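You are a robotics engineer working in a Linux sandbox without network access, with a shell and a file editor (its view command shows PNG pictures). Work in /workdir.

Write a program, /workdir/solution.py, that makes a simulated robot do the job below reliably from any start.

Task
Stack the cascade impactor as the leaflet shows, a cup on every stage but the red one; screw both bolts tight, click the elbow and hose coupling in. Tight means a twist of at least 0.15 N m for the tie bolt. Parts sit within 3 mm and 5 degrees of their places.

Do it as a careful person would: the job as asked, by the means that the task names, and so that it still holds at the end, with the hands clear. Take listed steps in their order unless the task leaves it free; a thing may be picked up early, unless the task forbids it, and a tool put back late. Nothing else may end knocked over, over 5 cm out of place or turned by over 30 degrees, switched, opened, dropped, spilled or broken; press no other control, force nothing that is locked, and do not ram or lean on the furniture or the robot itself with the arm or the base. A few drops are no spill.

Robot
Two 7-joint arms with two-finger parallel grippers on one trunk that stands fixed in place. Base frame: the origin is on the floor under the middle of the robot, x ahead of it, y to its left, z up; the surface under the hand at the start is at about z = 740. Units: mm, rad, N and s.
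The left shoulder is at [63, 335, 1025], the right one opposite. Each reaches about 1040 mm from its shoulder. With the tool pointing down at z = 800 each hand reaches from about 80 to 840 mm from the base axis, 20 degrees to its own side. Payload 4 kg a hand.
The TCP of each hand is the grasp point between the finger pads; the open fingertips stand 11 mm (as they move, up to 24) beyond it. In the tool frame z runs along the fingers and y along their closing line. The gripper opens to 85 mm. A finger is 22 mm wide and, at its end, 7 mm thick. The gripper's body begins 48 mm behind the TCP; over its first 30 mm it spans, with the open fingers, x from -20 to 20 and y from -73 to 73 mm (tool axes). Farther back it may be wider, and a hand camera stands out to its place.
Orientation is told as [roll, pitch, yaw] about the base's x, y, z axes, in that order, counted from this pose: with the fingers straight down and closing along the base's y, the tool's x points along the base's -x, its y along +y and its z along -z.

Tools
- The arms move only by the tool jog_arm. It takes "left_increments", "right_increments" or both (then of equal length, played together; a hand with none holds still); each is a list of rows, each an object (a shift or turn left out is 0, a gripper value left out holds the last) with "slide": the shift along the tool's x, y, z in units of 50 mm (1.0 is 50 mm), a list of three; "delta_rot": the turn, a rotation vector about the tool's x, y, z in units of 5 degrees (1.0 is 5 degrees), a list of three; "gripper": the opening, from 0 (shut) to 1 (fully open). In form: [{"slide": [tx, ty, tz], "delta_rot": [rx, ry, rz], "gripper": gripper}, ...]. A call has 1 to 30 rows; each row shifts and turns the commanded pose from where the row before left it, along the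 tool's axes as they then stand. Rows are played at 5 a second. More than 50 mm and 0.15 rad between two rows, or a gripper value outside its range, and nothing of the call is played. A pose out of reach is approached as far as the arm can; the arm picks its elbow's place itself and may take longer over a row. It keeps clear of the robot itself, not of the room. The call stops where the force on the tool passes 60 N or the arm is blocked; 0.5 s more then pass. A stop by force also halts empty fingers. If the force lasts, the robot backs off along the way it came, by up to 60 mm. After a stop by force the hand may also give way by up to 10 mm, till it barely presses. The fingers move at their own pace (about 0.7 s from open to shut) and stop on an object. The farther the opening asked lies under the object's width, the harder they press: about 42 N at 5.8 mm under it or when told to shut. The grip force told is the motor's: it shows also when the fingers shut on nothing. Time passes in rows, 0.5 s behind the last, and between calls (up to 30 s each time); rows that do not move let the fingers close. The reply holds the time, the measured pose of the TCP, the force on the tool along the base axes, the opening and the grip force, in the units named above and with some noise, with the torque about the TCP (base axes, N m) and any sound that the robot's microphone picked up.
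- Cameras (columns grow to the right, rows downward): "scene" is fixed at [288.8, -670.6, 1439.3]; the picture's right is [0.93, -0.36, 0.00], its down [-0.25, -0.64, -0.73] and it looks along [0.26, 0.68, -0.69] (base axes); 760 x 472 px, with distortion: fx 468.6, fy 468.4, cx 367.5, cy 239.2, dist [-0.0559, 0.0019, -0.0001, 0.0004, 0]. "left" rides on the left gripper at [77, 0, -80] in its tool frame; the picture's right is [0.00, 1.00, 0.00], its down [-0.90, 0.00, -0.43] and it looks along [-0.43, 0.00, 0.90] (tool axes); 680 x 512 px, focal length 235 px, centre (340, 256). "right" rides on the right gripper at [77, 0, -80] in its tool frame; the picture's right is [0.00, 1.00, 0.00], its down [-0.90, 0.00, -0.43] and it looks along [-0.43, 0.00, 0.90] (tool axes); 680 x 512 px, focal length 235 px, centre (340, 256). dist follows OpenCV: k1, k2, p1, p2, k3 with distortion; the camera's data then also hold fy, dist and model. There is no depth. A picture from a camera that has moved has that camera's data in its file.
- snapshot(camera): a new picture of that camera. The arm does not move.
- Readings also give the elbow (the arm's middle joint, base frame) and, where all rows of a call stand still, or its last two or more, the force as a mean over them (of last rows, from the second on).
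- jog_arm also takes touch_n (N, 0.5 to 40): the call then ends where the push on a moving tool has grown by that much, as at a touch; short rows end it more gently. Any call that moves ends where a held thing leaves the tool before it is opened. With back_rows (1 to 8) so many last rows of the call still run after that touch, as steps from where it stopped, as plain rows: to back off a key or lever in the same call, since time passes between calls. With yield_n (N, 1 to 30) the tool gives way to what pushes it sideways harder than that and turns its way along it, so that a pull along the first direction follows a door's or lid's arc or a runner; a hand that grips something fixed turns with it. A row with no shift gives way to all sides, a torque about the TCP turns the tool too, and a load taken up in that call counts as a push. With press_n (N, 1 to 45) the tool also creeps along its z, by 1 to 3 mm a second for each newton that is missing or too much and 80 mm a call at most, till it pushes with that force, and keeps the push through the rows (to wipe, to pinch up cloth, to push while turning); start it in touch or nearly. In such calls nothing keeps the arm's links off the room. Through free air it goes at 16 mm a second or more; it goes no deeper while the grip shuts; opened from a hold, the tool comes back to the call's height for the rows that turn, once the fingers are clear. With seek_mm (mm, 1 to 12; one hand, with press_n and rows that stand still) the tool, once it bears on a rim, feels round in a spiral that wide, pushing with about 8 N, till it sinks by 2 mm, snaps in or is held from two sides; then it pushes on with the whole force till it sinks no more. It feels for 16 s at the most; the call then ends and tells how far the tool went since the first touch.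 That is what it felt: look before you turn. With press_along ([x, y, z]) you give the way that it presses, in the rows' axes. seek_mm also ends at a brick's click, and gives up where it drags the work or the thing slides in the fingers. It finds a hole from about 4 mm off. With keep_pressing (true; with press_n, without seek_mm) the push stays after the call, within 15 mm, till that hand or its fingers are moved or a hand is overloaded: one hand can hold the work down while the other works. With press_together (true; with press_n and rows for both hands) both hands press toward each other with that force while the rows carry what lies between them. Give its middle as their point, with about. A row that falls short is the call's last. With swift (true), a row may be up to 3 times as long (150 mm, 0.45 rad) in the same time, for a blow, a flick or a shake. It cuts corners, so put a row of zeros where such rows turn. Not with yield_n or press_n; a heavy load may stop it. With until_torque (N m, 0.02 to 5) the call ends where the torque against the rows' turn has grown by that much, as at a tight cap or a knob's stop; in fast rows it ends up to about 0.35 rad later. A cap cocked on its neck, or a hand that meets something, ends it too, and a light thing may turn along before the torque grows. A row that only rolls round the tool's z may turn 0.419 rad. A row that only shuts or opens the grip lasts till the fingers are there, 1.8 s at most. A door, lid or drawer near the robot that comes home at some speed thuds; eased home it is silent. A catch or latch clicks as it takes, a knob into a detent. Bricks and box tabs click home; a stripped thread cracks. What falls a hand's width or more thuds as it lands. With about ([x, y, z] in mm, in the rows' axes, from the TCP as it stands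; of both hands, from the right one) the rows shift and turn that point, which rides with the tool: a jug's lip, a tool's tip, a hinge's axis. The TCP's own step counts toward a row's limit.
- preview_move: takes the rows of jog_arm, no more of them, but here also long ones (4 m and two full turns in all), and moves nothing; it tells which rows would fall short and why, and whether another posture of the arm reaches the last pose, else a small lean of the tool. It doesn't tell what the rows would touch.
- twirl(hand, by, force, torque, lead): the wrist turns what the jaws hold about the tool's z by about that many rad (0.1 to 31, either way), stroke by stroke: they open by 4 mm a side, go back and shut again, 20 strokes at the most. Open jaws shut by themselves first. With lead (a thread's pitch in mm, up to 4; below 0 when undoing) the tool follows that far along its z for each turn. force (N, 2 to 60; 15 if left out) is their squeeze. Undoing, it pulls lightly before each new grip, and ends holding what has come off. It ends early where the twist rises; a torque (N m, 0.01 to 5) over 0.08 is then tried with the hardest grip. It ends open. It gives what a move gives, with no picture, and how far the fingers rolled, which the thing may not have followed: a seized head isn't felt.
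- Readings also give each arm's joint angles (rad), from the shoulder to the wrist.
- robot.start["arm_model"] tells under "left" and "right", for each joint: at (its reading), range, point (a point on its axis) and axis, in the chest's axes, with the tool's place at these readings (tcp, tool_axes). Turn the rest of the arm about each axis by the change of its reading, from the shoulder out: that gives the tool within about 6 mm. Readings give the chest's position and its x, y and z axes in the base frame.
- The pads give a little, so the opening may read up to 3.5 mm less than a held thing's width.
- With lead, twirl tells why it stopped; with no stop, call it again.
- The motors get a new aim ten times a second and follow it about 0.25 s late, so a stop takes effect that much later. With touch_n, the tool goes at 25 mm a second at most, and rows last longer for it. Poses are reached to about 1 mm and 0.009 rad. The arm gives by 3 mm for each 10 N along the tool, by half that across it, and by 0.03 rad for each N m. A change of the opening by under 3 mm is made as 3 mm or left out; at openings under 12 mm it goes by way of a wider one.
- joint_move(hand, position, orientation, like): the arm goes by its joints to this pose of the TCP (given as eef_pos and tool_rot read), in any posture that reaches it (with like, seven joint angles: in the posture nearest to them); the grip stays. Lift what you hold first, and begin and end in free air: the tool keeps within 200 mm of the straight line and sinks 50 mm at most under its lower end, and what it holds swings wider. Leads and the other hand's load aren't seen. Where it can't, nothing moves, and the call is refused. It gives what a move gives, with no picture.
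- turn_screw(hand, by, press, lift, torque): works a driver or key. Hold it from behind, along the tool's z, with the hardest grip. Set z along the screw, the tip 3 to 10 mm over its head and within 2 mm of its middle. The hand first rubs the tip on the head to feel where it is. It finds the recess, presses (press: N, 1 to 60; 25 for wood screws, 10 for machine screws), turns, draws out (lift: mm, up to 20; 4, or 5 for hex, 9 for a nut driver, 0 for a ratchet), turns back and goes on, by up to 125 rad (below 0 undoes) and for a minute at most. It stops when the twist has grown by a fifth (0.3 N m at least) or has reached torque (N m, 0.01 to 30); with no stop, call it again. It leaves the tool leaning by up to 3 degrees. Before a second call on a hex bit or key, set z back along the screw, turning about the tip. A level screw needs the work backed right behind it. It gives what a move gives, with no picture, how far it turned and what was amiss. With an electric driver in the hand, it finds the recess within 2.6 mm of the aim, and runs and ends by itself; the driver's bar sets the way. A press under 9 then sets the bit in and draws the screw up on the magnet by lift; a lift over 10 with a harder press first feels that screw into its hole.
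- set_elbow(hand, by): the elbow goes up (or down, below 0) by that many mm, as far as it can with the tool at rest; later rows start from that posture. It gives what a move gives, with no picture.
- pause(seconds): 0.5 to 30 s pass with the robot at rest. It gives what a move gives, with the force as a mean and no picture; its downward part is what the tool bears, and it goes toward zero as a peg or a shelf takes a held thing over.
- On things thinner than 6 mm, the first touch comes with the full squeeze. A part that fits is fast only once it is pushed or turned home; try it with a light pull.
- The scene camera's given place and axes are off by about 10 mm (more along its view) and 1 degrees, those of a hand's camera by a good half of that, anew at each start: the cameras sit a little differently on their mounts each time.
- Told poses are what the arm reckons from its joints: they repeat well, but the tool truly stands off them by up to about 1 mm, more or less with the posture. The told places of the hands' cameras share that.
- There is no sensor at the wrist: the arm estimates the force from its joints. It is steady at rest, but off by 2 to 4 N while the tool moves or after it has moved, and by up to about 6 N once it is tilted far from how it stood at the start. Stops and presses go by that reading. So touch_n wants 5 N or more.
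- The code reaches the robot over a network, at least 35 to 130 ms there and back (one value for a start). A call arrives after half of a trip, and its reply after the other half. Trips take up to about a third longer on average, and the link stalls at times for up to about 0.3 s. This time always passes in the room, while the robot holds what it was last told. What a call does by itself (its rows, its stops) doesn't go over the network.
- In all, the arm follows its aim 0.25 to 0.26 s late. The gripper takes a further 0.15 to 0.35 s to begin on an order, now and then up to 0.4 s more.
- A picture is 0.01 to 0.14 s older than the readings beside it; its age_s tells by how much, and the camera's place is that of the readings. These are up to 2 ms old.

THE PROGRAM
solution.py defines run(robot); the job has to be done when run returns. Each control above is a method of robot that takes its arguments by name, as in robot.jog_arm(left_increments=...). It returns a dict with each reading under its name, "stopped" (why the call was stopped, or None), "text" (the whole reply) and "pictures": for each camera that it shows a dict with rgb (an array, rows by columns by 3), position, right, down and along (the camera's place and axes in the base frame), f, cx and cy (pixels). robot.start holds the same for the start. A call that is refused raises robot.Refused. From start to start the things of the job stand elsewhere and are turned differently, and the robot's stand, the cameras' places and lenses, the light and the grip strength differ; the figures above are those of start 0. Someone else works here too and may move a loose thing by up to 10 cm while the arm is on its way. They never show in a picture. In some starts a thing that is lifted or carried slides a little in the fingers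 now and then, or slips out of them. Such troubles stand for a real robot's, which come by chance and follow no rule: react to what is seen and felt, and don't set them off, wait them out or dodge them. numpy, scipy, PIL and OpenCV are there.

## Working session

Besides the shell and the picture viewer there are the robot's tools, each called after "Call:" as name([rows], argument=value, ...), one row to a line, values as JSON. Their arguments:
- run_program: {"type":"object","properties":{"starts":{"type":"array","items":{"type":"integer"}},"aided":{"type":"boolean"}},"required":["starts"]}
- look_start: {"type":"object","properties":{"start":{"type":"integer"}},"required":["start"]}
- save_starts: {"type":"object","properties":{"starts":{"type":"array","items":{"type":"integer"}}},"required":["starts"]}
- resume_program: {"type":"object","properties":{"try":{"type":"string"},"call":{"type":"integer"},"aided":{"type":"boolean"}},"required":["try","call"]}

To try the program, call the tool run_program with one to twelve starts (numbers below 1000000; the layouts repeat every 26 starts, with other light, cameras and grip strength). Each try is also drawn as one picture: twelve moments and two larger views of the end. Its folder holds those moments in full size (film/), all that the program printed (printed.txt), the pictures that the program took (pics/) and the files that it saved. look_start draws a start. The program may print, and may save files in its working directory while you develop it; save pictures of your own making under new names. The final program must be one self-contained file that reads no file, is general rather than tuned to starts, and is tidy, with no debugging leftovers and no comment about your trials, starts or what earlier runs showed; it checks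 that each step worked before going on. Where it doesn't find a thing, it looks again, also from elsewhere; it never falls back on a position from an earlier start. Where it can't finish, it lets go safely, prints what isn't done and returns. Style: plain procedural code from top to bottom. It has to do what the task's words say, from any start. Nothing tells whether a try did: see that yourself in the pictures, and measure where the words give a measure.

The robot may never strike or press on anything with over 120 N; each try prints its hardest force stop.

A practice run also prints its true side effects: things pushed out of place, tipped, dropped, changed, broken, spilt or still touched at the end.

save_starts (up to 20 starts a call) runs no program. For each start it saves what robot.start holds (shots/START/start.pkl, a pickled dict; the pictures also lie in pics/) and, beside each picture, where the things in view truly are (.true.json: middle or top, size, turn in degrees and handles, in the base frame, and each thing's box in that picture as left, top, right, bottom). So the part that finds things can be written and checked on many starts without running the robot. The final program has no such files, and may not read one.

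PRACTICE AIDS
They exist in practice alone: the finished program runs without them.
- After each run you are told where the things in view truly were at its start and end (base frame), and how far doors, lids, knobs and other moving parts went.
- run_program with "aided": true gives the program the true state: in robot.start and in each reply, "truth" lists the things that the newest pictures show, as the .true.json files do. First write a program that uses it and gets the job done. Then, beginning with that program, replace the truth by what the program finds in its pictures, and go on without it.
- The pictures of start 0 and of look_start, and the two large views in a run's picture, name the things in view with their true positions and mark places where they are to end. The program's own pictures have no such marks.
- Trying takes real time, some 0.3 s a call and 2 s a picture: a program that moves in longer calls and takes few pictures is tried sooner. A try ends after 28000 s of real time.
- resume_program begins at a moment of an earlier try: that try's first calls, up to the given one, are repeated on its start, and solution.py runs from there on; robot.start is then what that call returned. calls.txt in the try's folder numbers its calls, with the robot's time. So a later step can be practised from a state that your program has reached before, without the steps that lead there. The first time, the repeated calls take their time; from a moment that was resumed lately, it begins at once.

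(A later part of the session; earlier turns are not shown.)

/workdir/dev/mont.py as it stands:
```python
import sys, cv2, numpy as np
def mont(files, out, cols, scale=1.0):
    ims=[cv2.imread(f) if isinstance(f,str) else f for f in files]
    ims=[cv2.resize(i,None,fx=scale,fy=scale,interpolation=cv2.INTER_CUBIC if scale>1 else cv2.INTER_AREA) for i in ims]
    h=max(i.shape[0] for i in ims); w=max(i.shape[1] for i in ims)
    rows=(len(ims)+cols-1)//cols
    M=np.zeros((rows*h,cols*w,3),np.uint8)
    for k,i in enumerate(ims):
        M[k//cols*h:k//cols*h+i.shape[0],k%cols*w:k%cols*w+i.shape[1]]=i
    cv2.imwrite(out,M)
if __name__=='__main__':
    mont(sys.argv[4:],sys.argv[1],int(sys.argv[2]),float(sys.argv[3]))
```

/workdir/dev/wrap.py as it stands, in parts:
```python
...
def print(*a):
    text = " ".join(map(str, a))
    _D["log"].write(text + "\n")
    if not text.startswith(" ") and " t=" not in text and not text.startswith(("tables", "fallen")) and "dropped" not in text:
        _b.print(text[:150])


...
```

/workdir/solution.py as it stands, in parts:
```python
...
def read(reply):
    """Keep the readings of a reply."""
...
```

```bash
cd /workdir; sed -n 1000,1530p solution.py
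```

```text
            if rate(views, standing_shape(name), pose) > 0.2:
                parts.update({"rack": rack, name: pose})
                unseen.remove(name)
    for kind, count in (("base", 8), ("cone", 8), ("stage", 20), ("cup", 30)):
        wanted, known = [name for name in unseen if kind_of(name) == kind], obstacles(unseen)
        found = [(rating, pose) for rating, pose in (candidates(views, kind, world["table"], count) if wanted else [])
                 if rating > 0.36 and distances(pose[0] + 6 * UP, known).min(initial=99) > 12]
        misfits = np.array([[colour_misfit(views, pose, name) if kind == "stage" else 0 for _, pose in found]
                            for name in wanted]).reshape(len(wanted), len(found))
        for row, column in zip(*linear_sum_assignment(misfits - [60 * rating for rating, _ in found])):
            if misfits[row, column] < 24:
                parts[wanted[row]] = found[column][1]
                unseen.remove(wanted[row])
    if "base" in names and "base" not in unseen:
        parts["socket"] = compose(parts["base"], (SOCKET, np.eye(3)))
    return unseen


def search(robot, names, views):
    """Find these parts in the views at hand, else by looking round. Raises RuntimeError where that fails."""
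    unseen = take_stock(views, names) if views else names
    first = "left" if names[0] in parts and parts[names[0]][0][1] > 0 else "right"
    for lookouts in (OTHER_LOOKOUTS, LOOKOUTS):
        views = []
        for hand in sorted(SIDE, key=lambda hand: hand != first):
            if unseen:
                views += survey(robot, hand, lookouts * (1, SIDE[hand]))
                unseen = take_stock(views, unseen)
    if unseen:
        raise RuntimeError(f"cannot find: {', '.join(unseen)}")


def bounds_of(spots):
    """The corners of the area that these spots span, as far as the hands may go."""
    return np.clip([np.min(spots, axis=0), np.max(spots, axis=0)], *HAND_AREA)


def without_others(view, name):
    """The view with the outlines of all other parts blanked out."""
    mask = view["open"].copy()
    for other in set(parts) - {name}:
        for pixel in project(view, shown_outline(view, SHAPES[kind_of(other)], parts[other])[0]):
            cv2.circle(mask, pixel.round().astype(int).tolist(), 2, 0, -1)
    return dict(view, open=mask)


def fallen_guesses(views, name):
    """Rough poses of a stage or cup within 150 mm of its last place, at any lean and with either face up."""
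    kind, known, area = kind_of(name), obstacles([name]), parts[name][0][:2] + [[-150], [150]]
    edges = edges_on_plane(views, world["table"] + 15, area)
    edges = [each[np.argsort(-edges[2])[:4000]] for each in edges]
    levels, guesses = world["table"] + np.arange(0, 41, 4), []
    for lean in np.radians(np.arange(0, 91, 12.5)):
        for direction in circle(1, 0, int(28 * np.sin(lean)) + 1):
            rotation = spin(lean * direction)
            for shape in (SHAPES[kind], SHAPES["overturned " + kind]):
                votes = ring_votes(edges, shape, rotation[:, 2], levels, area)
                cells = np.argwhere(votes > 0.5 * votes.max())
                spots = np.c_[area[0] + 2 * cells[:, 1:], levels[cells[:, 0]]]
                clear = distances(spots + rotation[:, 2] * height_of(kind), known).min(1) > 2
                strengths = votes[tuple(cells.T)] * clear
                guesses.append((strengths.max(), shape, (spots[strengths.argmax()], rotation)))
    return [guess[1:] for guess in sorted(guesses, key=lambda guess: -guess[0])[:24]]


def find_fallen(views, name):
    """Look for a stage or cup near its last place, in any way that it may lie.

    Returns the best rating, the pose of the part taken as a plain disc, and whether its underside is up.
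    """
    kind, known, views = kind_of(name), obstacles([name]), [without_others(view, name) for view in views]
    guesses, found, top = fallen_guesses(views, name), [], height_of(kind) * UP
    for _ in range(2):
        for shape, pose in guesses:
            pose = fit(views, shape, pose, (5, 5, 5, 0.2, 0.2, 0), pose[1], top / 2, (3.0, 2.0, 1.5, 1.0, 0.6))
            lowest = min((circle(radius, bottom) @ pose[1][2]).min() for _, _, radius, bottom, _ in shape["rods"])
            clear = distances(pose[0] + pose[1] @ top, known).min() > 2.5 and pose[0][2] + lowest > world["table"] - 4
            if clear and (kind == "cup" or colour_misfit(views, pose, name) < 24):
                found.append((sum(evidence(view, shape, pose).sum() for view in views), shape, pose))
        if not found:
            return 0.0, None, False
        _, shape, pose = max(found, key=lambda item: item[0])
        guesses = [(SHAPES[face + kind], compose(pose, (share * top, np.eye(3))))
                   for face in ("", "overturned ") for share in (-1, -0.5, -0.25, 0, 0.25, 0.5, 1)]
    overturned = rate(views, SHAPES["cup floor"], pose) < 0.25 if kind == "cup" else shape is not SHAPES[kind]
    return rate(views, shape, pose), pose, overturned


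def standing_shape(name):
    """The shape of a part as it shows where it stands, less what has been put on it."""
    kind = kind_of(name)
    if kind == "base" and stack:
        top = max(parts[each][0][2] for each in stack if each in STAGES) - world["table"] + 25
        return dict(SHAPES[kind], humps=SHAPES[kind]["humps"] + [(0, 0, 28, BASE_SEAT - 1, top)])
    if name in STAGES and name in stack and name != stack[-1]:
        return SHAPES["filled stage"]
    return SHAPES[dict(bolt="knob", coupling="sunk coupling").get(kind, kind)]


def sight(view, name, least=0.0, faintest=0.25):
    """Correct a part's pose, if it is off by least mm, from a view that should show it. False if it is not there."""
    shape, (position, rotation) = standing_shape(name), parts[name]
    turns = np.radians(np.arange(-7.5, 8, 2.5)) if name == "cone" else [0]
    poses = [best_shift([view], shape, (position, yawed(turn) @ rotation), grid(1.5, 6, 6)) for turn in turns]
    poses = [fit([view], shape, pose, (3, 3, 0, 0, 0, 0.05 if "lines" in shape else 0)) for pose in poses]
    rating, pose = max(((rate([view], shape, pose), pose) for pose in poses), key=lambda item: item[0])
    if rating < faintest:
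        return False
    toward = unit((view["eye"] - position) * (1, 1, 0))
    nearer = (pose[0] - position) @ toward
    if slanting(view) and abs(nearer) < 4:
        pose = (pose[0] - 0.7 * nearer * toward, pose[1])
    if np.linalg.norm(pose[0] - position) >= least:
        parts[name] = pose
    return True


def sight_load(view, hand):
    """Correct how the held part sits in the fingers, in case it has slid or swung.

    The grasp is believed unless the picture clearly tells otherwise, or the part has already missed its place.
    """
    arm = arms[hand]
    kind, tool = kind_of(arm["held"]), arm["pose"]
    shape, pivot = SHAPES[kind], (GRIPS[kind]["low"] + 5) * UP
    expected = compose(tool, arm["load"])
    swings = np.radians(np.arange(-12, 12.5, 1.0 if kind == "bolt" else 4.0))
    guesses = [turned(expected, swing * tool[1][:, 1], expected[0] + expected[1] @ pivot) for swing in swings]
    reach, trust = (15, 0.0) if arm["misses"] else (6, 0.14)
    axes = np.c_[np.cross(tool[1][:, 1], UP), tool[1][:, 1], UP]
    shifts = grid(1.0, 0, 0, 9) if slanting(view) else grid(1.5, reach, 0, 9) @ tool[1].T
    guesses = [best_shift([view], shape, guess, shifts) for guess in guesses]
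    guesses = sorted(guesses, key=lambda guess: -evidence(view, shape, guess).sum())[:3]
    twist = 0.05 if "lines" in shape else 0
    ahead, down = (0.1, 1.0) if slanting(view) else (1.0, 0.1)
    steady = fit([view], shape, expected, (ahead, 0.3, down, 0, 0, twist), axes, pivot)
    slid = max((fit([view], shape, guess, (3 * ahead, 0.3, 3, 0, 0.1, twist), axes, pivot) for guess in guesses),
               key=lambda pose: evidence(view, shape, pose).sum())
    pose = slid if evidence(view, shape, slid).sum() > (evidence(view, shape, steady) + trust).sum() else steady
    if evidence(view, shape, pose).sum() > 0:
        arm["load"] = relative(tool, pose)


def footing(name):
    """The part that this one goes onto."""
    kind = kind_of(name)
    if kind == "coupling":
        return "socket"
    if kind == "bolt" or not stack:
        return "base"
    return "cone" if kind == "elbow" else [each for each in stack if each in STAGES][-1]


def place_for(name):
    """The pose that a part is to end in."""
    kind, base, below = kind_of(name), parts["base"], parts[footing(name)][0]
    if kind == "bolt":
        return compose(base, (np.array([0, POST_Y if name == "bolt 1" else -POST_Y, BOLT_SEAT]), np.eye(3)))
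    seat = dict(cup=CUP_SEAT, elbow=ELBOW_SEAT, coupling=COUPLING_SEAT).get(kind, STAGE_PITCH if stack else BASE_SEAT)
    return below + seat * UP, base[1] @ yawed(np.pi if kind == "elbow" else 0)


# ---------------------------------------------------------------- handling

def nearest(stances, stance):
    return stances[np.abs(stances[:, 3] - stance[3]).argmin()]


def grasp(robot, hand, name, stance, entry):
    """Sink into a stance, by feel over the last entry mm, close the fingers on the part and lift it."""
    arm, grip = arms[hand], GRIPS[kind_of(name)]
    if lower(robot, hand, stance, min(entry, grip["rise"] - 14), 0) > 3:
        raise RuntimeError(f"the fingers met something on the way down to {name}")
    set_fingers(robot, hand, grip["width"] - 7)
    if abs(arm["gap"] - grip["width"]) > 2.5:
        raise RuntimeError(f"the fingers did not close on {name}")
    position, rotation = relative(arm["pose"], parts[name])
    squared = spin(np.cross(rotation[:, 2], rotation[:, 2] * (1, 0, 1))) @ rotation
    arm.update(held=name, misses=0, load=(position * (1, 0, 1), squared))
    rise(robot, hand, grip["lift"], step=12, settle=0)


def take(robot, name):
    """Pick a part up. Returns the hand that holds it."""
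    grip, confirmed = GRIPS[kind_of(name)], False
    for _ in range(4):
        if name in astray:
            confirmed = find_again(robot, name) < 4
        cost, hand, load, stance = plan_grip(name, place_for(name))
        if cost > 150:
            raise RuntimeError(f"no hand can get at {name}")
        travel(robot, hand, raised(stance, grip["rise"]), grip["opening"])
        before = parts[name]
        if not sight(look(robot, hand), name, faintest=0.2 if confirmed else 0.35):
            astray.add(name)
        elif np.linalg.norm(parts[name][0] - before[0]) < 8:
            break
    else:
        raise RuntimeError(f"{name} does not stay where it is seen")
    grasp(robot, hand, name, nearest(holding_stances(kind_of(name), load, parts[name]), stance), 22)
    return hand


def line_up(robot, hand, name):
    """Hold a part beside its place and look at both. Returns the stance that puts it there."""
    arm, kind = arms[hand], kind_of(name)
    for _ in range(4):
        stance = best_put(hand, name, arm["load"], place_for(name))[1]
        travel(robot, hand, standoff(kind, stance[None])[0])
        view = look(robot, hand)
        sight_load(view, hand)
        if not (sight(view, "cone") and sight(view, "base", least=4) if kind == "bolt" else sight(view, footing(name))):
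            raise RuntimeError(f"the place for {name} is not where it was")
        better = nearest(holding_stances(kind, arm["load"], place_for(name)), stance)
        if np.linalg.norm(better[:3] - stance[:3]) < 8 and np.abs(better[3:] - stance[3:]).max() < 0.06:
            return better
    raise RuntimeError(f"{name} does not keep still in the fingers")


def slot_way(stance, goal):
    """The poses that bring a hanging bolt round the end of the cone's ear and sideways into its slot."""
    centre, axes = parts["cone"]
    outward = axes[:, 1] * np.sign(axes[:, 1] @ (goal[0] - centre))
    front = -parts["base"][1][:, 0]
    spots = [centre + out * outward + ahead * front for out, ahead in ((76, 25), (76, 0), (66, 0), (POST_Y, 0))]
    return [pose_of(stance + np.r_[(spot - goal[0])[:2], HOVER, 0, 0]) for spot in spots]


def tap(robot, hand, stance, offset):
    """How far above its stance the coupling comes to bear when it is set down with this offset."""
    height = lower(robot, hand, stance + np.r_[offset, 0, 0], GRIPS["coupling"]["entry"], -4)
    arms[hand]["aim"] = arms[hand]["pose"]
    return height


def find_mouth(robot, hand, stance):
    """Tap the coupling's tip on the socket's rim and then round the mouth. Returns whether it sank in.

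    The taps spread mostly along the camera's line of sight, where the picture tells least.
    """
    rim = tap(robot, hand, stance, -5.5 * parts["base"][1][:, 0])
    offsets = sorted(grid(1.7, 5.2, 1.8), key=lambda offset: np.hypot(offset[0], 1.8 * offset[1]))
    return any(tap(robot, hand, stance, yawed(stance[3]) @ offset) < rim - 0.9 for offset in offsets)


def click_in(robot, hand):
    """Push a part home from the mouth of its place, try it with a light pull, and push it home again."""
    arm = arms[hand]
    snapped = press(robot, hand, 22, 15) or press(robot, hand, 32, 15)
    press(robot, hand, 1, 12)
    seated, pull = arm["pose"][0][2], 1.5 * UP @ arm["aim"][1] / 50
    popped = "heard: pop" in jog(robot, hand, [dict(slide=pull.tolist())] * 3 + still(3))["text"]
    fast = snapped and not popped and arm["pose"][0][2] < seated + 3.6
    jog(robot, hand, [dict(slide=(-pull).tolist())] * 3)
    press(robot, hand, 10, 6)
    press(robot, hand, 1, 6)
    return fast


def in_countersink(robot, hand, stance, goal):
    """Lower a bolt and tell whether its tip is in the post. Where it stands high, compare it with the post's rim."""
    height = lower(robot, hand, stance, GRIPS["bolt"]["entry"], 4)
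    if height > 1.3:
        rim = lower(robot, hand, stance + np.r_[8 * unit((goal[0] - parts["base"][0])[:2]), 0, 0, 0], height + 2, 4)
        return lower(robot, hand, stance, height + 2, 4) < rim - 1.2
    return height > -2


def centre_stack(robot, hand, stance, goal):
    """Use the play between the stages to bring the top one over the middle of the base. Returns its new pose."""
    inward = np.r_[np.clip((parts["base"][0] - goal[0])[:2], -2.5, 2.5), 0]
    if np.abs(inward).max() < 0.6:
        return goal
    position, rotation = pose_of(stance)
    move(robot, hand, [(position + shift, rotation) for shift in (2 * UP, 2 * UP + inward, inward)], step=3, settle=2)
    return goal[0] + inward, goal[1]


def let_go(robot, hand, height=50):
    """Open the fingers and rise clear."""
    arm = arms[hand]
    arm["held"] = None
    set_fingers(robot, hand, min(arm["gap"] + RELEASE, 85))
    rise(robot, hand, height, step=15)


def check_place(robot, hand, name):
    """Raises RuntimeError unless the part is seen where it was let go."""
    goal = parts[name]
    if not sight(look(robot, hand), name):
        raise RuntimeError(f"{name} is not seen in its place")
    offset, twist = relative(goal, parts[name])
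    if np.linalg.norm(offset) > 2.8 or abs(yaw_of(twist)) > 0.05:
        raise RuntimeError(f"{name} does not sit in its place")


def put(robot, hand, name):
    """Set the held part into its place and check that it sits there."""
    kind = kind_of(name)
    grip, stance, goal = GRIPS[kind], line_up(robot, hand, name), place_for(name)
    way = slot_way(stance, goal) if kind == "bolt" else [pose_of(raised(stance, HOVER))]
    move(robot, hand, way[:3], step=15)
    if kind == "bolt" and move(robot, hand, way[3:], step=3, settle=2, touch_n=7)["stopped"]:
        move(robot, hand, way[2::-1], step=8)
        raise RuntimeError(f"{name} missed the slot")
    if kind == "coupling":
        seated = find_mouth(robot, hand, stance) and click_in(robot, hand)
    elif kind == "elbow":
        seated = lower(robot, hand, stance, grip["entry"], 1) < 6 and click_in(robot, hand)
    elif kind == "bolt":
        seated = in_countersink(robot, hand, stance, goal)
    else:
        seated = abs(lower(robot, hand, stance, grip["entry"], 1)) < 2.8
    if not seated:
        move(robot, hand, way[::-1], step=8)
        raise RuntimeError(f"{name} did not go into its place")
    if kind in ("stage", "cone"):
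        goal = centre_stack(robot, hand, stance, goal)
    let_go(robot, hand, grip["rise"])
    parts[name] = goal
    if kind not in PUSH_FITS:
        check_place(robot, hand, name)


def put_back(robot, hand):
    """Set a held part down where it was taken from, feeling round for its hole if it has one, and let go."""
    name = arms[hand]["held"]
    stance, lift = best_pick(hand, name, arms[hand]["load"])[1], GRIPS[kind_of(name)]["lift"]
    travel(robot, hand, raised(stance, lift))
    for offset in sorted(grid(1.5, 3, 3), key=np.linalg.norm):
        if lower(robot, hand, stance + np.r_[offset, 0, 0], lift - 8, 4) < 5:
            break
    let_go(robot, hand)


def other_face(kind, pose):
    """The pose of a stage or cup, taken as a plain disc, told from its other face."""
    return compose(pose, (height_of(kind) * UP, spin([np.pi, 0, 0])))


def set_down(robot, hand, pose, heading):
    """Lay the held part on the table in this pose and open the fingers a little."""
    arm = arms[hand]
    name, kind = arm["held"], kind_of(arm["held"])
    stance = nearest(holding_stances(kind, arm["load"], pose), heading)
    if np.linalg.norm(stance[:2] - arm["aim"][0][:2]) > 50:
        travel(robot, hand, raised(stance, 30))
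    else:
        swing(robot, hand, raised(stance, 30))
    if lower(robot, hand, stance, 8, 5) > 8:
        raise RuntimeError(f"there is something under {name}")
    arm["held"], parts[name] = None, pose
    set_fingers(robot, hand, GRIPS[kind]["width"] + RELEASE)


def turn_over(robot, hand, name, heading):
    """Turn over the disc between the open fingers: onto its rim, where they take a new grip, and on from there."""
    kind, flat = kind_of(name), parts[name]
    radius, height = GRIPS[kind]["width"] / 2, height_of(kind)
    rim = compose((flat[0], yawed(heading[3])), (np.array([-height / 2, 0, radius]), spin([0, np.pi / 2, 0])))
    for start, tilt, end in ((flat, FORWARD, rim), (other_face(kind, rim), BACKWARD, flat)):
        parts[name] = start
        stance = nearest(holding_stances(kind, planned_load(kind, tilt, 0), start), heading)
        rise(robot, hand, 8, settle=0)
        swing(robot, hand, raised(stance, 8))
        grasp(robot, hand, name, stance, 2)
        set_down(robot, hand, end, heading)


def stand_up(robot, name, overturned):
    """Lay a stage or cup that has fallen badly flat on a free spot, right side up."""
    kind, grip = kind_of(name), GRIPS[kind_of(name)]
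    choices = [(*best_pick(hand, name, planned_load(kind, tilt, 0)), hand, tilt)
               for hand in SIDE for tilt in np.linspace(BACKWARD, FORWARD, 19)]
    cost, stance, hand, tilt = min(choices, key=lambda choice: choice[0] + 4 * choice[3] ** 2)
    room, spot, heading = free_spot(hand, name, np.linspace(BACKWARD, FORWARD, 4) if overturned else [tilt])
    if max(cost, room) > 150:
        raise RuntimeError(f"there is no room to stand {name} up")
    travel(robot, hand, raised(stance, grip["rise"]), grip["opening"])
    grasp(robot, hand, name, stance, 35)
    set_down(robot, hand, (spot, np.eye(3)), heading)
    if overturned:
        turn_over(robot, hand, name, heading)
    rise(robot, hand, grip["rise"], step=15)


def look_round(robot, name):
    """Look closely round the last place of a stage or cup, until it is seen to stand well. False if it is not there."""
    for _ in range(4):
        spot = np.clip(parts[name][0][:2], *HAND_AREA + [[70], [-70]])
        views = survey(robot, "left" if spot[1] > 0 else "right", spot + CLOSE_LOOKOUTS, 105)
        rating, pose, overturned = find_fallen(views, name)
        if rating < 0.36:
            return False
        parts[name], world["bounds"] = pose, bounds_of([*world["bounds"], pose[0][:2]])
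        if not overturned and lean_of(pose) < 0.16 and pose[0][2] < world["table"] + 5:
            parts[name] = (np.r_[pose[0][:2], world["table"]], np.eye(3))
            return True
        stand_up(robot, name, overturned)
    raise RuntimeError(f"{name} does not come to stand upright")


def find_again(robot, name):
    """Find a part that has fallen or been moved, first nearby and then all over the table. Returns how far it went."""
    before = parts[name][0]
    if kind_of(name) not in ("stage", "cup"):
        search(robot, [name], [look(robot, hand) for hand in SIDE if not arms[hand]["parked"]])
    elif not look_round(robot, name):
        search(robot, [name], [])
        if not look_round(robot, name):
            raise RuntimeError(f"cannot make out how {name} lies")
    world["bounds"] = bounds_of([*world["bounds"], parts[name][0][:2]])
    astray.remove(name)
    return np.linalg.norm(parts[name][0] - before)


def install(robot, name):
    """Bring a part to its place. Where that goes wrong, look again; after three misses, take it afresh."""
    for _ in range(8):
        hand = next((hand for hand in SIDE if arms[hand]["held"] == name), None)
        try:
            if hand and (arms[hand]["misses"] >= 3 or name in astray):
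                put_back(robot, hand)
                if not stack:
                    search(robot, ["base"], [look(robot, hand)])
                hand = None
            put(robot, hand or take(robot, name), name)
            stack.append(name)
            return
        except RuntimeError as trouble:
            print(f"{trouble}; trying again")
            for hand, arm in arms.items():
                if arm["held"]:
                    arm["misses"] += 1
                elif not arm["parked"] and arm["pose"][0][2] < world["table"] + 260:
                    let_go(robot, hand)
    raise RuntimeError(f"{name} could not be put in its place")


def next_cup():
    """The farthest loose cup that can be had well, as the stack will grow in front of it."""
    loose = sorted((name for name in CUPS if name not in stack), key=lambda name: -parts[name][0][0])
    return min(loose, key=lambda name: plan_grip(name, place_for(name))[0] // 15)


def twirl_stance(name):
    """The hand and its stance for turning a bolt's knob, leaning as little as the reach allows.

    The fingertips keep one height: low enough for the knob when it is home, and above the slope of the cone.
    """
    choices, middle = [], np.r_[parts[name][0][:2], world["table"] + BOLT_HOME + KNOB_TOP - 1.5]
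    for hand in SIDE:
        heading = bearing_of(hand, middle)
        for tilt in np.radians(np.arange(0, 16, 0.5)):
            stance = np.r_[middle - attitude(heading, tilt)[:, 2] * (fingertip(24) - 5), heading, tilt]
            length = np.linalg.norm(wrists_of(stance) - SHOULDERS[hand])
            choices.append((tilt + max(length - FULL_REACH, 0), length, hand, stance))
    return min(choices, key=lambda choice: choice[:2])[2:]


def tighten(robot, name):
    """Screw a bolt down until it resists twice over, and check that it went down."""
    hand, stance = twirl_stance(name)
    arm, above, rolled = arms[hand], raised(stance, 38) + (0, 0, 0, 0, 0.1), 0
    for _ in range(3):
        travel(robot, hand, above, 33)
        if not sight(look(robot, hand), name):
            raise RuntimeError(f"the knob of {name} is not where it was")
        stance = twirl_stance(name)[1]
        move(robot, hand, [pose_of(raised(stance, 24))], step=8, settle=0)
        lower(robot, hand, stance, 14, 0)
        for _ in range(7):
            reply = read(robot.twirl(hand=hand, by=31, force=15, lead=0.15, torque=0.3))
            rolled += reply["fingers rolled"]
            resists = "torque" in (reply["stopped"] or "")
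            tight = resists and abs(reply["fingers rolled"]) < 0.3
            if tight or (reply["stopped"] and not resists):
                break
        arm["aim"] = arm["pose"]
        if arm["gap"] < 30:
            set_fingers(robot, hand, 33)
        rise(robot, hand, 24, step=8)
        centre_wrist(robot, hand)
        move(robot, hand, [pose_of(above)])
        height = max(BOLT_SEAT - THREAD_PITCH * rolled / (2 * np.pi), BOLT_HOME)
        parts[name] = (np.r_[parts[name][0][:2], world["table"] + height], parts[name][1])
        if tight and height < BOLT_HOME + 1.5:
            return
    raise RuntimeError(f"{name} did not get tight")


# ---------------------------------------------------------------- the job

def get_ready(robot):
    """Bring the arms to rest, find how the cameras sit and where everything is."""
    read(robot.start)
    for hand in SIDE:
        unfold(robot, hand)
    views, tables = [], []
    for hand in SIDE:
        own = survey(robot, hand, LOOKOUTS * (1, SIDE[hand]))
        arms[hand]["mount"], table = calibrate(own)
        views += remounted(own, arms[hand]["mount"])
        tables.append(table)
    world["table"] = np.mean(tables)
    search(robot, ["base", "cone", *STAGES, *RACK_PLACES, *CUPS], views)
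    world["bounds"] = bounds_of([position[:2] for position, _ in parts.values()])


def run(robot):
    steps = [step for stage in STAGES for step in (stage, "cup")][:-1]
    steps += ["cone", "bolt 1", "bolt 2", "tighten bolt 1", "tighten bolt 2", "elbow", "coupling"]
    try:
        get_ready(robot)
        while steps:
            if steps[0].startswith("tighten"):
                tighten(robot, steps[0].removeprefix("tighten "))
            else:
                install(robot, next_cup() if steps[0] == "cup" else steps[0])
            steps.pop(0)
    except (RuntimeError, robot.Refused) as trouble:
        print(f"Stopped: {trouble}. Not done: {', '.join(steps)}.")
    for hand in SIDE:
        try:
            if arms[hand]["held"]:
                put_back(robot, hand)
            park(robot, hand)
        except (RuntimeError, robot.Refused) as trouble:
            print(f"The {hand} hand is not at rest: {trouble}.")
    if not steps:
        print("The impactor is assembled.")
```

```bash
cd /workdir; cat > dev/undef.py <<'EOF'
import ast, builtins, sys, symtable
src=open('solution.py').read()
top=symtable.symtable(src,'s','exec')
glob={s.get_name() for s in top.get_symbols() if s.is_assigned() or s.is_imported() or s.is_namespace()}
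used=set()
def walk(t):
    for s in t.get_symbols():
        if s.is_referenced() and (s.is_global() or t is top):
            used.add(s.get_name())
            if s.get_name() not in glob and not hasattr(builtins,s.get_name()): print('undefined',t.get_name(),s.get_name())
        if t is not top and t.get_type()=='function' and s.is_local() and not s.is_referenced() and not s.get_name().startswith(('_','.')):
            inner=any(s.get_name() in [x.get_name() for x in c.get_symbols() if x.is_free()] for c in t.get_children())
            if not inner: print('unused local',t.get_name(),s.get_name())
    for c in t.get_children(): walk(c)
walk(top)
print('unused globals',glob-used)
EOF
python dev/undef.py; cat dev/t10.py | head -40; cat dev/off.py | head -60; ls runs | tail -8
```

```text
unused local ear sign
unused local arch x
unused local open_area y0
unused local open_area y1
unused local open_area z0
unused local open_area z1
unused local open_area sign
unused local outline angle
unused local grid step
unused local fit shape
unused local edges_on_plane keep
unused local ring_votes inward
unused local remounted mount
unused local candidates top
unused local load_spheres ring
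unused local obstacles without
unused local best_pick prisms
unused local best_pick spheres
unused local best_put prisms
unused local best_put spheres
unused local free_spot hand
unused local free_spot spheres
unused local between spacing
unused local survey x
unused local survey y
unused local take_stock rating
unused local take_stock known
unused local sight rotation
unused local sight_load shifts
unused local slot_way stance
unused local slot_way outward
unused local slot_way front
unused local centre_stack position
unused local centre_stack rotation
unused local stand_up kind
unused globals {'run'}
from t4 import *
import t4
log=[]
_pw=M.plan_way
def pw(h,g,op):
    w=_pw(h,g,op); a=M.arms[h]
    if a['held']:
        st=M.between([M.stance_of(a['aim'])]+list(w),5); ld=M.load_spheres(a['held'],a['load']); pr=M.obstacles([a['held']])
        fall=st[:,2]+(M.attitude(0,st[:,4])[:,2]@ld[:,:3].T).min(1)-M.world['table']
        sp=np.r_[M.hand_spheres(a['gap']),ld]
        cen=st[:,None,:3]+sp[:,:3]@M.attitude(st[:,3],st[:,4]).transpose(0,2,1)
        cl=(M.distances(cen,pr)-sp[:,3:]).min()
        over=M.hazard(st,ld,pr)-fall/60>0.9
        log.append(f"{a['held'][:5]} L{len(st)*5} low{(fall<52).mean():.1f} over{over.mean():.1f} cl{cl:.0f}")
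    return w
M.plan_way=pw
for s in sys.argv[1:]:
    st=pickle.load(open(f'/workdir/runs/021_start{s}/state_01.pkl','rb')); log.clear()
    sim(st['parts'],st['world'],s); print('   ',' | '.join(log))
import sys,glob,json,pickle,time,os; sys.path.insert(0,'/workdir/dev')
from lib import loadpic, rpy2R
from mont import mont
import numpy as np, cv2
np.set_printoptions(suppress=True,legacy='1.25',linewidth=200)
TRUTH=pickle.load(open('/workdir/dev/truth.pkl','rb'))
def tool_of(p):
    a=np.radians(25.47); B=np.array([[0,1,0],[-np.cos(a),0,-np.sin(a)],[-np.sin(a),0,np.cos(a)]]).T
    u,_,vt=np.linalg.svd(np.array([p['right'],p['down'],p['along']]).T); R=u@vt@B.T
    return np.array(p['position'])-R@[77,0,-80],R
def survey_views(M,s,h):
    fs=[f for f in sorted(glob.glob(f'/workdir/runs/016_start{s}/pics/*_{h}.png')) if '000_' not in f]; V=[]
    for k,f in enumerate(fs):
        r=json.load(open(f'/workdir/runs/016_start{s}/read_{h}_{k}.json'))
        p=loadpic(f); V.append(M.make_view(p,tool_of(p),r[h+'_finger_gap'],np.zeros(6)))
    return V
def overlay(M,view,items,box=None,k=3,edges=False,gain=1.0):
    if box is None:
        px=np.concatenate([M.project(view,M.shown_outline(view,dict(s,uncovered=True),p)[0]) for s,p in items]); c=(px.min(0)+px.max(0))/2; r=max(np.ptp(px,axis=0))/2+8
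        box=(c[0]-r,c[1]-r,c[0]+r,c[1]+r); k=k*75/r if k<20 else k/(2*r)
    A=np.array([[k,0,-k*box[0]],[0,k,-k*box[1]]],float)
    im=cv2.warpAffine(np.clip(view['rgb'][:,:,::-1]*gain,0,255).astype(np.uint8),A,(int(k*(box[2]-box[0])),int(k*(box[3]-box[1]))),flags=cv2.INTER_CUBIC)
    dot=lambda p,c,r=1.2: cv2.circle(im,tuple(np.round((k*(p-box[:2]))*8).astype(int)),int(8*r),c,-1,cv2.LINE_AA,3)
    if edges:
        for p,w in zip(view['pixels'],view['weights']):
            if box[0]<p[0]<box[2] and box[1]<p[1]<box[3]: dot(p,(0,int(255*w),int(255*w)),0.7)
    for s,p in items:
        P,T,_=M.shown_outline(view,s,p)
        if len(P)==0: continue
        o,w,n=M.match_edges(view,P,T,0.7)
        for q,ww in zip(M.project(view,P),w): dot(q,(0,255,0) if ww>0.4 else (0,0,255))
    return im
MOUNT0={'left':np.r_[1.8,1.2,-4.,np.radians([0.08,-0.31,0.35])],'right':np.r_[-5,-6.4,-0.3,np.radians([-0.23,0.24,0.38])]}
def view0(M,run,n,h,gap):
    p=loadpic(f'/workdir/runs/{run}_start0/pics/{n:03d}_{h}.png'); return M.make_view(p,tool_of(p),gap,MOUNT0[h])
def orthov(M,v,pose,x0,x1,y0,y1,z,res=0.25,gain=1.0,plane='xy'):
    xs=np.arange(x0,x1,res); ys=np.arange(y1,y0,-res); X,Y=np.meshgrid(xs,ys); Z=np.full_like(X,z)
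    P=np.stack({'xy':[X,Y,Z],'xz':[X,Z,Y],'yz':[Z,X,Y]}[plane],-1)
    uv=M.project(v,pose[0]+P@pose[1].T).astype(np.float32)
    im=cv2.remap(np.clip(v['rgb'][:,:,::-1]*gain,0,255).astype(np.uint8),uv[...,0],uv[...,1],cv2.INTER_CUBIC)
    for x in range(int(np.ceil(x0/10))*10,int(x1),10):
        u=int((x-x0)/res); cv2.line(im,(u,0),(u,8),(0,255,255)); x%20 or cv2.putText(im,str(x),(u-8,20),0,0.35,(0,255,255))
    for y in range(int(np.ceil(y0/10))*10,int(y1),10):
        u=int((y1-y)/res); cv2.line(im,(0,u),(8,u),(0,255,255)); cv2.putText(im,str(y),(10,u+4),0,0.35,(0,255,255))
    return im
def load_survey(M,s):
    V,table=pickle.load(open(f'/tmp/sv{s}.pkl','rb')); M.world['table']=table
    for v in V: v['tree']=M.cKDTree(M.edge_keys(v['pixels'],v['normals']))
    return V
def run_mounts(M,run):
    f=f'/tmp/mount_{run}.pkl'
    if not os.path.exists(f):
        out={}
        for h in ('left','right'):
            fs=[x for x in sorted(glob.glob(f'/workdir/runs/{run}/pics/*_{h}.png')) if '000_' not in x][:4]
            V=[]
            for x,g in zip(fs,(85.2,36,85.2,36)):
                p=loadpic(x); V.append(M.make_view(p,tool_of(p),g,np.zeros(6)))
            V,t=M.calibrate(h,V); out[h]=M.arms[h]['mount'].copy(); out[h+'t']=t
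        pickle.dump(out,open(f,'wb'))
032_start29
033_start27
034_start53
034_start56
034_start57
034_start58
034_start60
034_start61
```

```bash
cd /workdir; diff <(cat dev/p1_034.bak dev/p2_034.bak dev/p3_034.bak) <(cat dev/p1.py dev/p2.py dev/p3.py) | head -400
```

```text
11a12
> # The robot.
13a15,22
> SHOULDERS = {hand: np.array([60.0, 335.0 * side, 1025.0]) for hand, side in SIDE.items()}
> RESTS = {hand: np.array([380.0, 290.0 * side, 1040.0, 0.0, 0.0]) for hand, side in SIDE.items()}
> REST_JOINTS = [0.12, 0.05, 0.0, 1.82, 0.0, 1.26, -0.12]
> UPPER_ARM, FOREARM, WRIST_TO_TCP, FULL_REACH = 421.0, 314.0, 309.5, 724.0
> FORWARD, BACKWARD = np.radians([50, -40])
> HOVER, RELEASE = 24.0, 11.0
> 
> # Where parts are looked for, where the hands may go, and where the left hand looks from (the right one opposite).
19,22d27
< REST_JOINTS = [0.12, 0.05, 0.0, 1.82, 0.0, 1.26, -0.12]
< HOVER = 24.0
< RELEASE = 11.0
< FORWARD, BACKWARD = np.radians([50, -40])
23a29
> # The impactor. A seat is the height of a part's origin above that of the part it goes onto.
87c93
<                   + [[(x0, s * r, 56), (x1, s * r, 56)] for s in (1, -1) for x0, x1, r in ((15, 27, 11), (27, 42, 13.4))],
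---
>                   + [[(x0, y, 56), (x1, y, 56)] for x0, x1, r in ((15, 27, 11), (27, 42, 13.4)) for y in (r, -r)],
106,108c112,115
< # How each kind is held. width: between the pads; opening: on the way in; low: the fingers' lowest corner
< # above the part's origin; lift: what frees it; rise: to look at it; entry: how deep it goes into its place; looks: in how many
< # turns about its axis it looks alike; turns and tilts: the hand's choices, in degrees.
---
> # How each kind is held. width: between the pads; opening: on the way in; low: the fingers' lowest corner above
> # the part's origin; lift: what frees it; rise: to look at it; entry: how deep it goes into its place;
> # looks: in how many turns about its axis it looks alike; turns and tilts: the hand's choices, in degrees.
> ROUND = dict(looks=24, turns=[0])
110,115c117,124
<     "stage": dict(width=56, opening=76, low=4, lift=30, rise=55, entry=6, looks=24, turns=[0], tilts=range(0, 41, 5)),
<     "cup": dict(width=38, opening=58, low=5.2, lift=30, rise=55, entry=5.5, looks=24, turns=[0], tilts=range(0, 41, 5)),
<     "cone": dict(width=28, opening=50, low=45, lift=30, rise=55, entry=6, looks=2, turns=range(0, 180, 10), tilts=range(0, 41, 5)),
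<     "bolt": dict(width=24, opening=44, low=176, lift=52, rise=30, entry=2, looks=24, turns=[0], tilts=range(0, 31, 5)),
<     "elbow": dict(width=28, opening=50, low=47, lift=28, rise=45, entry=12.5, looks=1, turns=[180], tilts=range(0, 36, 5)),
<     "coupling": dict(width=9, opening=30, low=26, lift=25, rise=45, entry=11, looks=24, turns=[0], tilts=range(-25, -14, 5)),
---
>     "stage": dict(ROUND, width=56, opening=76, low=4, lift=30, rise=55, entry=6, tilts=range(0, 41, 5)),
>     "cup": dict(ROUND, width=38, opening=58, low=5.2, lift=30, rise=55, entry=5.5, tilts=range(0, 41, 5)),
>     "bolt": dict(ROUND, width=24, opening=44, low=176, lift=52, rise=30, entry=2, tilts=range(0, 31, 5)),
>     "coupling": dict(ROUND, width=9, opening=30, low=26, lift=25, rise=45, entry=11, tilts=range(-25, -14, 5)),
>     "cone": dict(width=28, opening=50, low=45, lift=30, rise=55, entry=6, tilts=range(0, 41, 5),
>                  looks=2, turns=range(0, 180, 10)),
>     "elbow": dict(width=28, opening=50, low=47, lift=28, rise=45, entry=12.5, tilts=range(0, 36, 5),
>                   looks=1, turns=[180]),
120a130
> # What is known: of each arm, of the table, the pose of each part, which parts are in place and which have gone astray.
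331c341,342
<                 pull = np.c_[normals, -(normals * local[:, :2]).sum(1) / depth[:, 0]] @ view["axes"].T * view["f"] / depth
---
>                 pull = np.c_[normals, -(normals * local[:, :2]).sum(1) / depth[:, 0]] * view["f"] / depth
>                 pull = pull @ view["axes"].T
364c375
<     """For each level, a map of how the edges vote for the shape's origin by its first two rings, set across this axis."""
---
>     """For each level, a map of the edges' votes for the origin of a shape whose first two rings have this axis."""
394c405,406
<         lines.append([(11, y, tip - back) for y, back in ((inner, 3.3), (outer, 3.3), (outer, 37.3), (inner, 37.3), (inner, 3.3))])
---
>         corners = [(inner, 3.3), (outer, 3.3), (outer, 37.3), (inner, 37.3), (inner, 3.3)]
>         lines.append([(11, y, tip - back) for y, back in corners])
399,400c411,457
< def calibrate(hand, views):
<     """Find how the camera sits on the hand, from its fingers and from round parts seen in several views.
---
> def remounted(views, mount):
>     views = [place_camera(view, mount) for view in views]
>     return [dict(view, open=open_area(view)) for view in views]
> 
> 
> def finger_edges(view):
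>     """Points on the fingers, the pixels where they are seen, and the weighted normals of those edges."""
>     shape = finger_shape(view["gap"])
>     pose = fit([view], shape, view["tool"], (3, 3, 3, 0, 0, 0))
>     points, tangents, _ = shown_outline(view, shape, pose)
>     offset, weight, normals = match_edges(view, points, tangents, 0.6)
>     pixels = project(view, points) + offset[:, None] * normals
>     return points - pose[0] + view["tool"][0], pixels, normals * 0.25 * np.sqrt(weight)[:, None]
> 
> 
> def landmarks(views, table):
>     """The stages and cups in these views as marks (x, y, height), and their sightings (view, mark, column, row)."""
>     marks, sightings = [], []
>     for number, view in enumerate(views):
>         taken = []
>         for shape, height in ((SHAPES["stage"], 20), (SHAPES["cup"], 11)):
>             for spot in ring_peaks([view], shape, table, 9):
>                 pose = fit([view], shape, (spot, np.eye(3)), SLIDE)
>                 if (support(view, shape, pose) or 0) < 0.42 or any(np.linalg.norm(pose[0] - t) < 35 for t in taken):
>                     continue
>                 taken.append(pose[0])
>                 mark = np.r_[pose[0][:2], height]
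>                 index = next((i for i, known in enumerate(marks) if np.linalg.norm(known - mark) < 8), len(marks))
>                 if index == len(marks):
>                     marks.append(mark)
>                 sightings.append((number, index, *project(view, pose[0] + height * UP)))
>     return np.reshape(marks, (-1, 3)), np.reshape(sightings, (-1, 4))
> 
> 
> def mount_misfit(guess, views, fingers, marks, sightings):
>     """The errors left by a guess at the mount, the table's height and the places of the marks."""
>     places = np.c_[guess[7:].reshape(-1, 2), marks[:, 2] + guess[6]]
>     errors = [guess[:3] / 50, guess[3:6] / 0.08, [(guess[6] - world["table"]) / 30]]
>     for number, (view, (points, pixels, normals)) in enumerate(zip(views, fingers)):
>         view, seen = place_camera(view, guess[:6]), sightings[sightings[:, 0] == number]
>         errors.append((project(view, places[seen[:, 1].astype(int)]) - seen[:, 2:]).ravel())
>         errors.append(((project(view, points) - pixels) * normals).sum(1))
>     return np.concatenate(errors)
> 
> 
> def calibrate(views):
>     """Find how a camera sits on its hand, from the fingers and from round parts seen in several views.
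402c459
<     Returns the corrected views and the height of the table.
---
>     Returns the correction of the mount and the height of the table.
404,406c461,462
<     mount, table = np.zeros(6), world["table"]
<     tool = views[0]["tool"]
<     shifts = grid(1.5, 13, 13, 13) @ tool[1].T
---
>     axes = views[0]["tool"][1]
>     shifts = grid(1.5, 13, 13, 13)
410,411c466,467
<         score += match_edges(view, points[::4] - shifts[:, None], tangents[::4], 1.5)[1].sum(1)
<     mount[:3] = shifts[score.argmax()] @ tool[1]
---
>         score += match_edges(view, points[::4] - (shifts @ axes.T)[:, None], tangents[::4], 1.5)[1].sum(1)
>     mount, table = np.r_[shifts[score.argmax()], 0, 0, 0], world["table"]
413,445c469,470
<         views = [place_camera(view, mount) for view in views]
<         views = [dict(view, open=open_area(view)) for view in views]
<         fingers, marks, sightings = [], [], []
<         for number, view in enumerate(views):
<             shape = finger_shape(view["gap"])
<             pose = fit([view], shape, view["tool"], (3, 3, 3, 0, 0, 0))
<             points, tangents, _ = shown_outline(view, shape, pose)
<             offset, weight, normals = match_edges(view, points, tangents, 0.6)
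<             fingers.append((points - pose[0] + view["tool"][0], project(view, points) + offset[:, None] * normals,
<                             normals * 0.25 * np.sqrt(weight)[:, None]))
<             taken = []
<             for kind, height in (("stage", 20), ("cup", 11)):
<                 for spot in ring_peaks([view], SHAPES[kind], table, 9):
<                     pose = fit([view], SHAPES[kind], (spot, np.eye(3)), SLIDE)
<                     if (support(view, SHAPES[kind], pose) or 0) < 0.42 or any(np.linalg.norm(pose[0] - t) < 35 for t in taken):
<                         continue
<                     taken.append(pose[0])
<                     same = [i for i, mark in enumerate(marks) if np.linalg.norm(mark - (*pose[0][:2], height)) < 8]
<                     if not same:
<                         marks.append(np.r_[pose[0][:2], height])
<                     sightings.append((number, same[0] if same else len(marks) - 1, *project(view, pose[0] + height * UP)))
<         marks, sightings = np.reshape(marks, (-1, 3)), np.reshape(sightings, (-1, 4))
< 
<         def misfit(guess):
<             places = np.c_[guess[7:].reshape(-1, 2), marks[:, 2] + guess[6]]
<             rest = [guess[:3] / 50, guess[3:6] / 0.08, [(guess[6] - world["table"]) / 30]]
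<             for number, (view, (points, pixels, normals)) in enumerate(zip(views, fingers)):
<                 view = place_camera(view, guess[:6])
<                 seen = sightings[sightings[:, 0] == number]
<                 rest.append((project(view, places[seen[:, 1].astype(int)]) - seen[:, 2:]).ravel())
<                 rest.append(((project(view, points) - pixels) * normals).sum(1))
<             return np.concatenate(rest)
< 
---
>         views = remounted(views, mount)
>         fingers, (marks, sightings) = [finger_edges(view) for view in views], landmarks(views, table)
448c473,474
<             guess = least_squares(misfit, guess, loss="cauchy", f_scale=scale, x_scale="jac").x
---
>             guess = least_squares(mount_misfit, guess, loss="cauchy", f_scale=scale, x_scale="jac",
>                                   args=(views, fingers, marks, sightings)).x
450,452c476
<     arms[hand]["mount"] = mount
<     views = [place_camera(view, mount) for view in views]
<     return [dict(view, open=open_area(view)) for view in views], table
---
>     return mount, table
479,480c503,504
<         pose = (spot, np.eye(3))
<         near = [view for view in views if sample(view["open"], project(view, (spot + shape["rings"][0][3] * UP)[None]))[0]]
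---
>         pose, top = (spot, np.eye(3)), spot + shape["rings"][0][3] * UP
>         near = [view for view in views if sample(view["open"], project(view, top[None]))[0]]
507c531,532
<         votes = np.minimum(np.roll(sides, 17, 1), np.roll(sides, -18, 1)) + (np.roll(ends, 55, 0) + np.roll(ends, -55, 0)) / 2
---
>         votes = np.minimum(np.roll(sides, 17, 1), np.roll(sides, -18, 1))
>         votes += (np.roll(ends, 55, 0) + np.roll(ends, -55, 0)) / 2
547a573,576
> def other_hand(hand):
>     return "left" if hand == "right" else "right"
> 
> 
609c638,639
<     return np.array([(x, y, 500, 500, 0, 0, 2000, 0) for x, y in ((far + 600, 0), (far, left + 590), (far, right - 590))])
---
>     middles = [(far + 600, 0), (far, left + 590), (far, right - 590)]
>     return np.array([(x, y, 500, 500, 0, 0, 2000, 0) for x, y in middles])
628,630c658,664
< def shoulder_to_wrist(hand, stances):
<     fingers = attitude(stances[:, 3], stances[:, 4])[:, :, 2]
<     return stances[:, :3] - 309.5 * fingers - (60, 335 * SIDE[hand], 1025), fingers
---
> def bearing_of(hand, points):
>     """The direction in which points lie from a shoulder."""
>     return np.arctan2(points[..., 1] - SHOULDERS[hand][1], points[..., 0] - SHOULDERS[hand][0])
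> 
> 
> def wrists_of(stances):
>     return stances[..., :3] - WRIST_TO_TCP * attitude(stances[..., 3], stances[..., 4])[..., 2]
635,641c669,677
<     reach, fingers = shoulder_to_wrist(hand, stances)
<     length, bearing = np.linalg.norm(reach, axis=1), np.arctan2(reach[:, 1], reach[:, 0])
<     forearm = np.arccos(np.clip((length ** 2 + 314 ** 2 - 421 ** 2) / (628 * length), -1, 1)) - np.arcsin(reach[:, 2] / length)
<     bend = np.arctan2(-fingers[:, 2], fingers[:, 0] * np.cos(bearing) + fingers[:, 1] * np.sin(bearing)) - forearm
<     roll, apart = np.abs(stances[:, 3] - bearing), np.linalg.norm(reach[:, :2] - (320, -625 * SIDE[hand]), axis=1)
<     return (np.maximum(length - 685, 0) / 12) ** 2 + 20 * np.maximum(length - 724, 0) \
<         + 20 * np.maximum(0.5 - bend, 0) + 600 * np.maximum(0.28 - bend, 0) + 500 * np.maximum(roll - 2.3, 0) \
---
>     wrists, fingers = wrists_of(stances), attitude(stances[:, 3], stances[:, 4])[:, :, 2]
>     length, bearing = np.linalg.norm(wrists - SHOULDERS[hand], axis=1), bearing_of(hand, wrists)
>     slope = np.arccos(np.clip((length ** 2 + FOREARM ** 2 - UPPER_ARM ** 2) / (2 * FOREARM * length), -1, 1)) \
>         - np.arcsin((wrists[:, 2] - SHOULDERS[hand][2]) / length)
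>     bend = np.arctan2(-fingers[:, 2], fingers[:, 0] * np.cos(bearing) + fingers[:, 1] * np.sin(bearing)) - slope
>     apart = np.linalg.norm(wrists[:, :2] - RESTS[other_hand(hand)][:2], axis=1)
>     return (np.maximum(length - 685, 0) / 12) ** 2 + 20 * np.maximum(length - FULL_REACH, 0) \
>         + 20 * np.maximum(0.5 - bend, 0) + 600 * np.maximum(0.28 - bend, 0) \
>         + 500 * np.maximum(np.abs(stances[:, 3] - bearing) - 2.3, 0) \
647d682
<     bearing = np.arctan2(stances[:, 1] - 335 * SIDE[hand], stances[:, 0] - 60)
649,650c684,685
<     outward = np.maximum(SIDE[hand] * shoulder_to_wrist(hand, stances)[0][:, 1] - 110, 0)
<     return strain(hand, stances) + 0.7 * (stances[:, 3] - bearing) ** 2 + 4 * stances[:, 4] ** 2 \
---
>     outward = np.maximum(SIDE[hand] * wrists_of(stances)[:, 1] - 445, 0)
>     return strain(hand, stances) + 0.7 * (stances[:, 3] - bearing_of(hand, stances)) ** 2 + 4 * stances[:, 4] ** 2 \
669c704,707
<     first = np.arctan2(axis[1], axis[0]) if lean_of(pose) > 0.1 else yaw_of(pose[1]) - yaw_of(attitude(0, tilt) @ load[1])
---
>     if lean_of(pose) > 0.1:
>         first = np.arctan2(axis[1], axis[0])
>     else:
>         first = yaw_of(pose[1]) - yaw_of(attitude(0, tilt) @ load[1])
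741,742c779,781
<     counts = [int(np.linalg.norm((end - start) * (1, 1, 1, 100, 200)) / spacing) + 1 for start, end in zip(corners, corners[1:])]
<     return np.concatenate([np.linspace(start, end, count + 1)[1:] for start, end, count in zip(corners, corners[1:], counts)])
---
>     legs = [np.linspace(start, end, int(np.linalg.norm((end - start) * (1, 1, 1, 100, 200)) / spacing) + 2)[1:]
>             for start, end in zip(corners, corners[1:])]
>     return np.concatenate(legs)
753c792
<             stops += [last + np.r_[aside, 0, 0] for aside in np.r_[np.zeros((1, 3)), circle(60, 0, 8), circle(130, 0, 8)]]
---
>             stops += [last + np.r_[aside, 0, 0] for aside in np.r_[[0 * UP], circle(60, 0, 8), circle(130, 0, 8)]]
772c811
<     other = arms["left" if hand == "right" else "right"]["pose"][0]
---
>     other = arms[other_hand(hand)]["pose"][0]
886,888c925
<     for other in SIDE:
<         if other != hand:
<             park(robot, other)
---
>     park(robot, other_hand(hand))
902,905d938
< def rest_stance(hand):
<     return np.array([380, 290 * SIDE[hand], 1040, 0, 0.0])
< 
< 
908c941
<     arm, rest = arms[hand], rest_stance(hand)
---
>     arm, rest = arms[hand], RESTS[hand]
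932c965
<     move(robot, hand, [(rest_stance(hand)[:3], arms[hand]["aim"][1])], opening=85)
---
>     move(robot, hand, [(RESTS[hand][:3], arms[hand]["aim"][1])], opening=85)
1037c1070,1071
<                 strengths = votes[tuple(cells.T)] * (distances(spots + rotation[:, 2] * height_of(kind), known).min(1) > 2)
---
>                 clear = distances(spots + rotation[:, 2] * height_of(kind), known).min(1) > 2
>                 strengths = votes[tuple(cells.T)] * clear
1045c1079
<     Returns the likeliest: its rating, its pose as a disc with the upper face up, and whether that face is the underside.
---
>     Returns the best rating, the pose of the part taken as a plain disc, and whether its underside is up.
1197,1198c1231,1232
<         cost, stance = best_put(hand, name, arm["load"], place_for(name))
<         print(f"  put cost {cost:.1f} at {stance[:3].round()} {np.degrees(stance[3:]).round()}")  # DBG
---
>         stance = best_put(hand, name, arm["load"], place_for(name))[1]
>         print(f"  put cost {best_put(hand, name, arm['load'], place_for(name))[0]:.1f} at {stance[:3].round()} {np.degrees(stance[3:]).round()}")  # DBG
1214c1248,1249
<     spots = [centre + out * outward - front * parts["base"][1][:, 0] for out, front in ((76, 25), (76, 0), (66, 0), (POST_Y, 0))]
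---
>     front = -parts["base"][1][:, 0]
>     spots = [centre + out * outward + ahead * front for out, ahead in ((76, 25), (76, 0), (66, 0), (POST_Y, 0))]
1235c1270
< def click_in(robot, hand, stance):
---
> def click_in(robot, hand):
1239c1274
<     print("    press", (arm["pose"][0] - stance[:3]).round(1), arm["force"])  # DBG
---
>     print("    press", arm["pose"][0].round(1), arm["force"])  # DBG
1248c1283
<     print("    rest", (arm["pose"][0] - stance[:3]).round(1), arm["force"])  # DBG
---
>     print("    rest", arm["pose"][0].round(1), arm["force"])  # DBG
1267,1268c1302
<     move(robot, hand, [(position + 2 * UP, rotation), (position + 2 * UP + inward, rotation), (position + inward, rotation)],
<          step=3, settle=2)
---
>     move(robot, hand, [(position + shift, rotation) for shift in (2 * UP, 2 * UP + inward, inward)], step=3, settle=2)
1300c1334
<         seated = find_mouth(robot, hand, stance) and click_in(robot, hand, stance)
---
>         seated = find_mouth(robot, hand, stance) and click_in(robot, hand)
1302c1336
<         seated = lower(robot, hand, stance, grip["entry"], 1) < 6 and click_in(robot, hand, stance)
---
>         seated = lower(robot, hand, stance, grip["entry"], 1) < 6 and click_in(robot, hand)
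1366,1367c1400,1402
<     cost, stance, hand, tilt = min(((*best_pick(hand, name, planned_load(kind, tilt, 0)), hand, tilt) for hand in SIDE
<                                     for tilt in np.linspace(BACKWARD, FORWARD, 19)), key=lambda choice: choice[0] + 4 * choice[3] ** 2)
---
>     choices = [(*best_pick(hand, name, planned_load(kind, tilt, 0)), hand, tilt)
>                for hand in SIDE for tilt in np.linspace(BACKWARD, FORWARD, 19)]
>     cost, stance, hand, tilt = min(choices, key=lambda choice: choice[0] + 4 * choice[3] ** 2)
1447c1482
<         heading = np.arctan2(middle[1] - 335 * SIDE[hand], middle[0] - 60)
---
>         heading = bearing_of(hand, middle)
1450,1451c1485,1486
<             length = np.linalg.norm(shoulder_to_wrist(hand, stance[None])[0])
<             choices.append((tilt + max(length - 724, 0), length, hand, stance))
---
>             length = np.linalg.norm(wrists_of(stance) - SHOULDERS[hand])
>             choices.append((tilt + max(length - FULL_REACH, 0), length, hand, stance))
1497,1498c1532,1534
<         own, table = calibrate(hand, survey(robot, hand, LOOKOUTS * (1, SIDE[hand])))
<         views += own
---
>         own = survey(robot, hand, LOOKOUTS * (1, SIDE[hand]))
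>         arms[hand]["mount"], table = calibrate(own)
>         views += remounted(own, arms[hand]["mount"])
```

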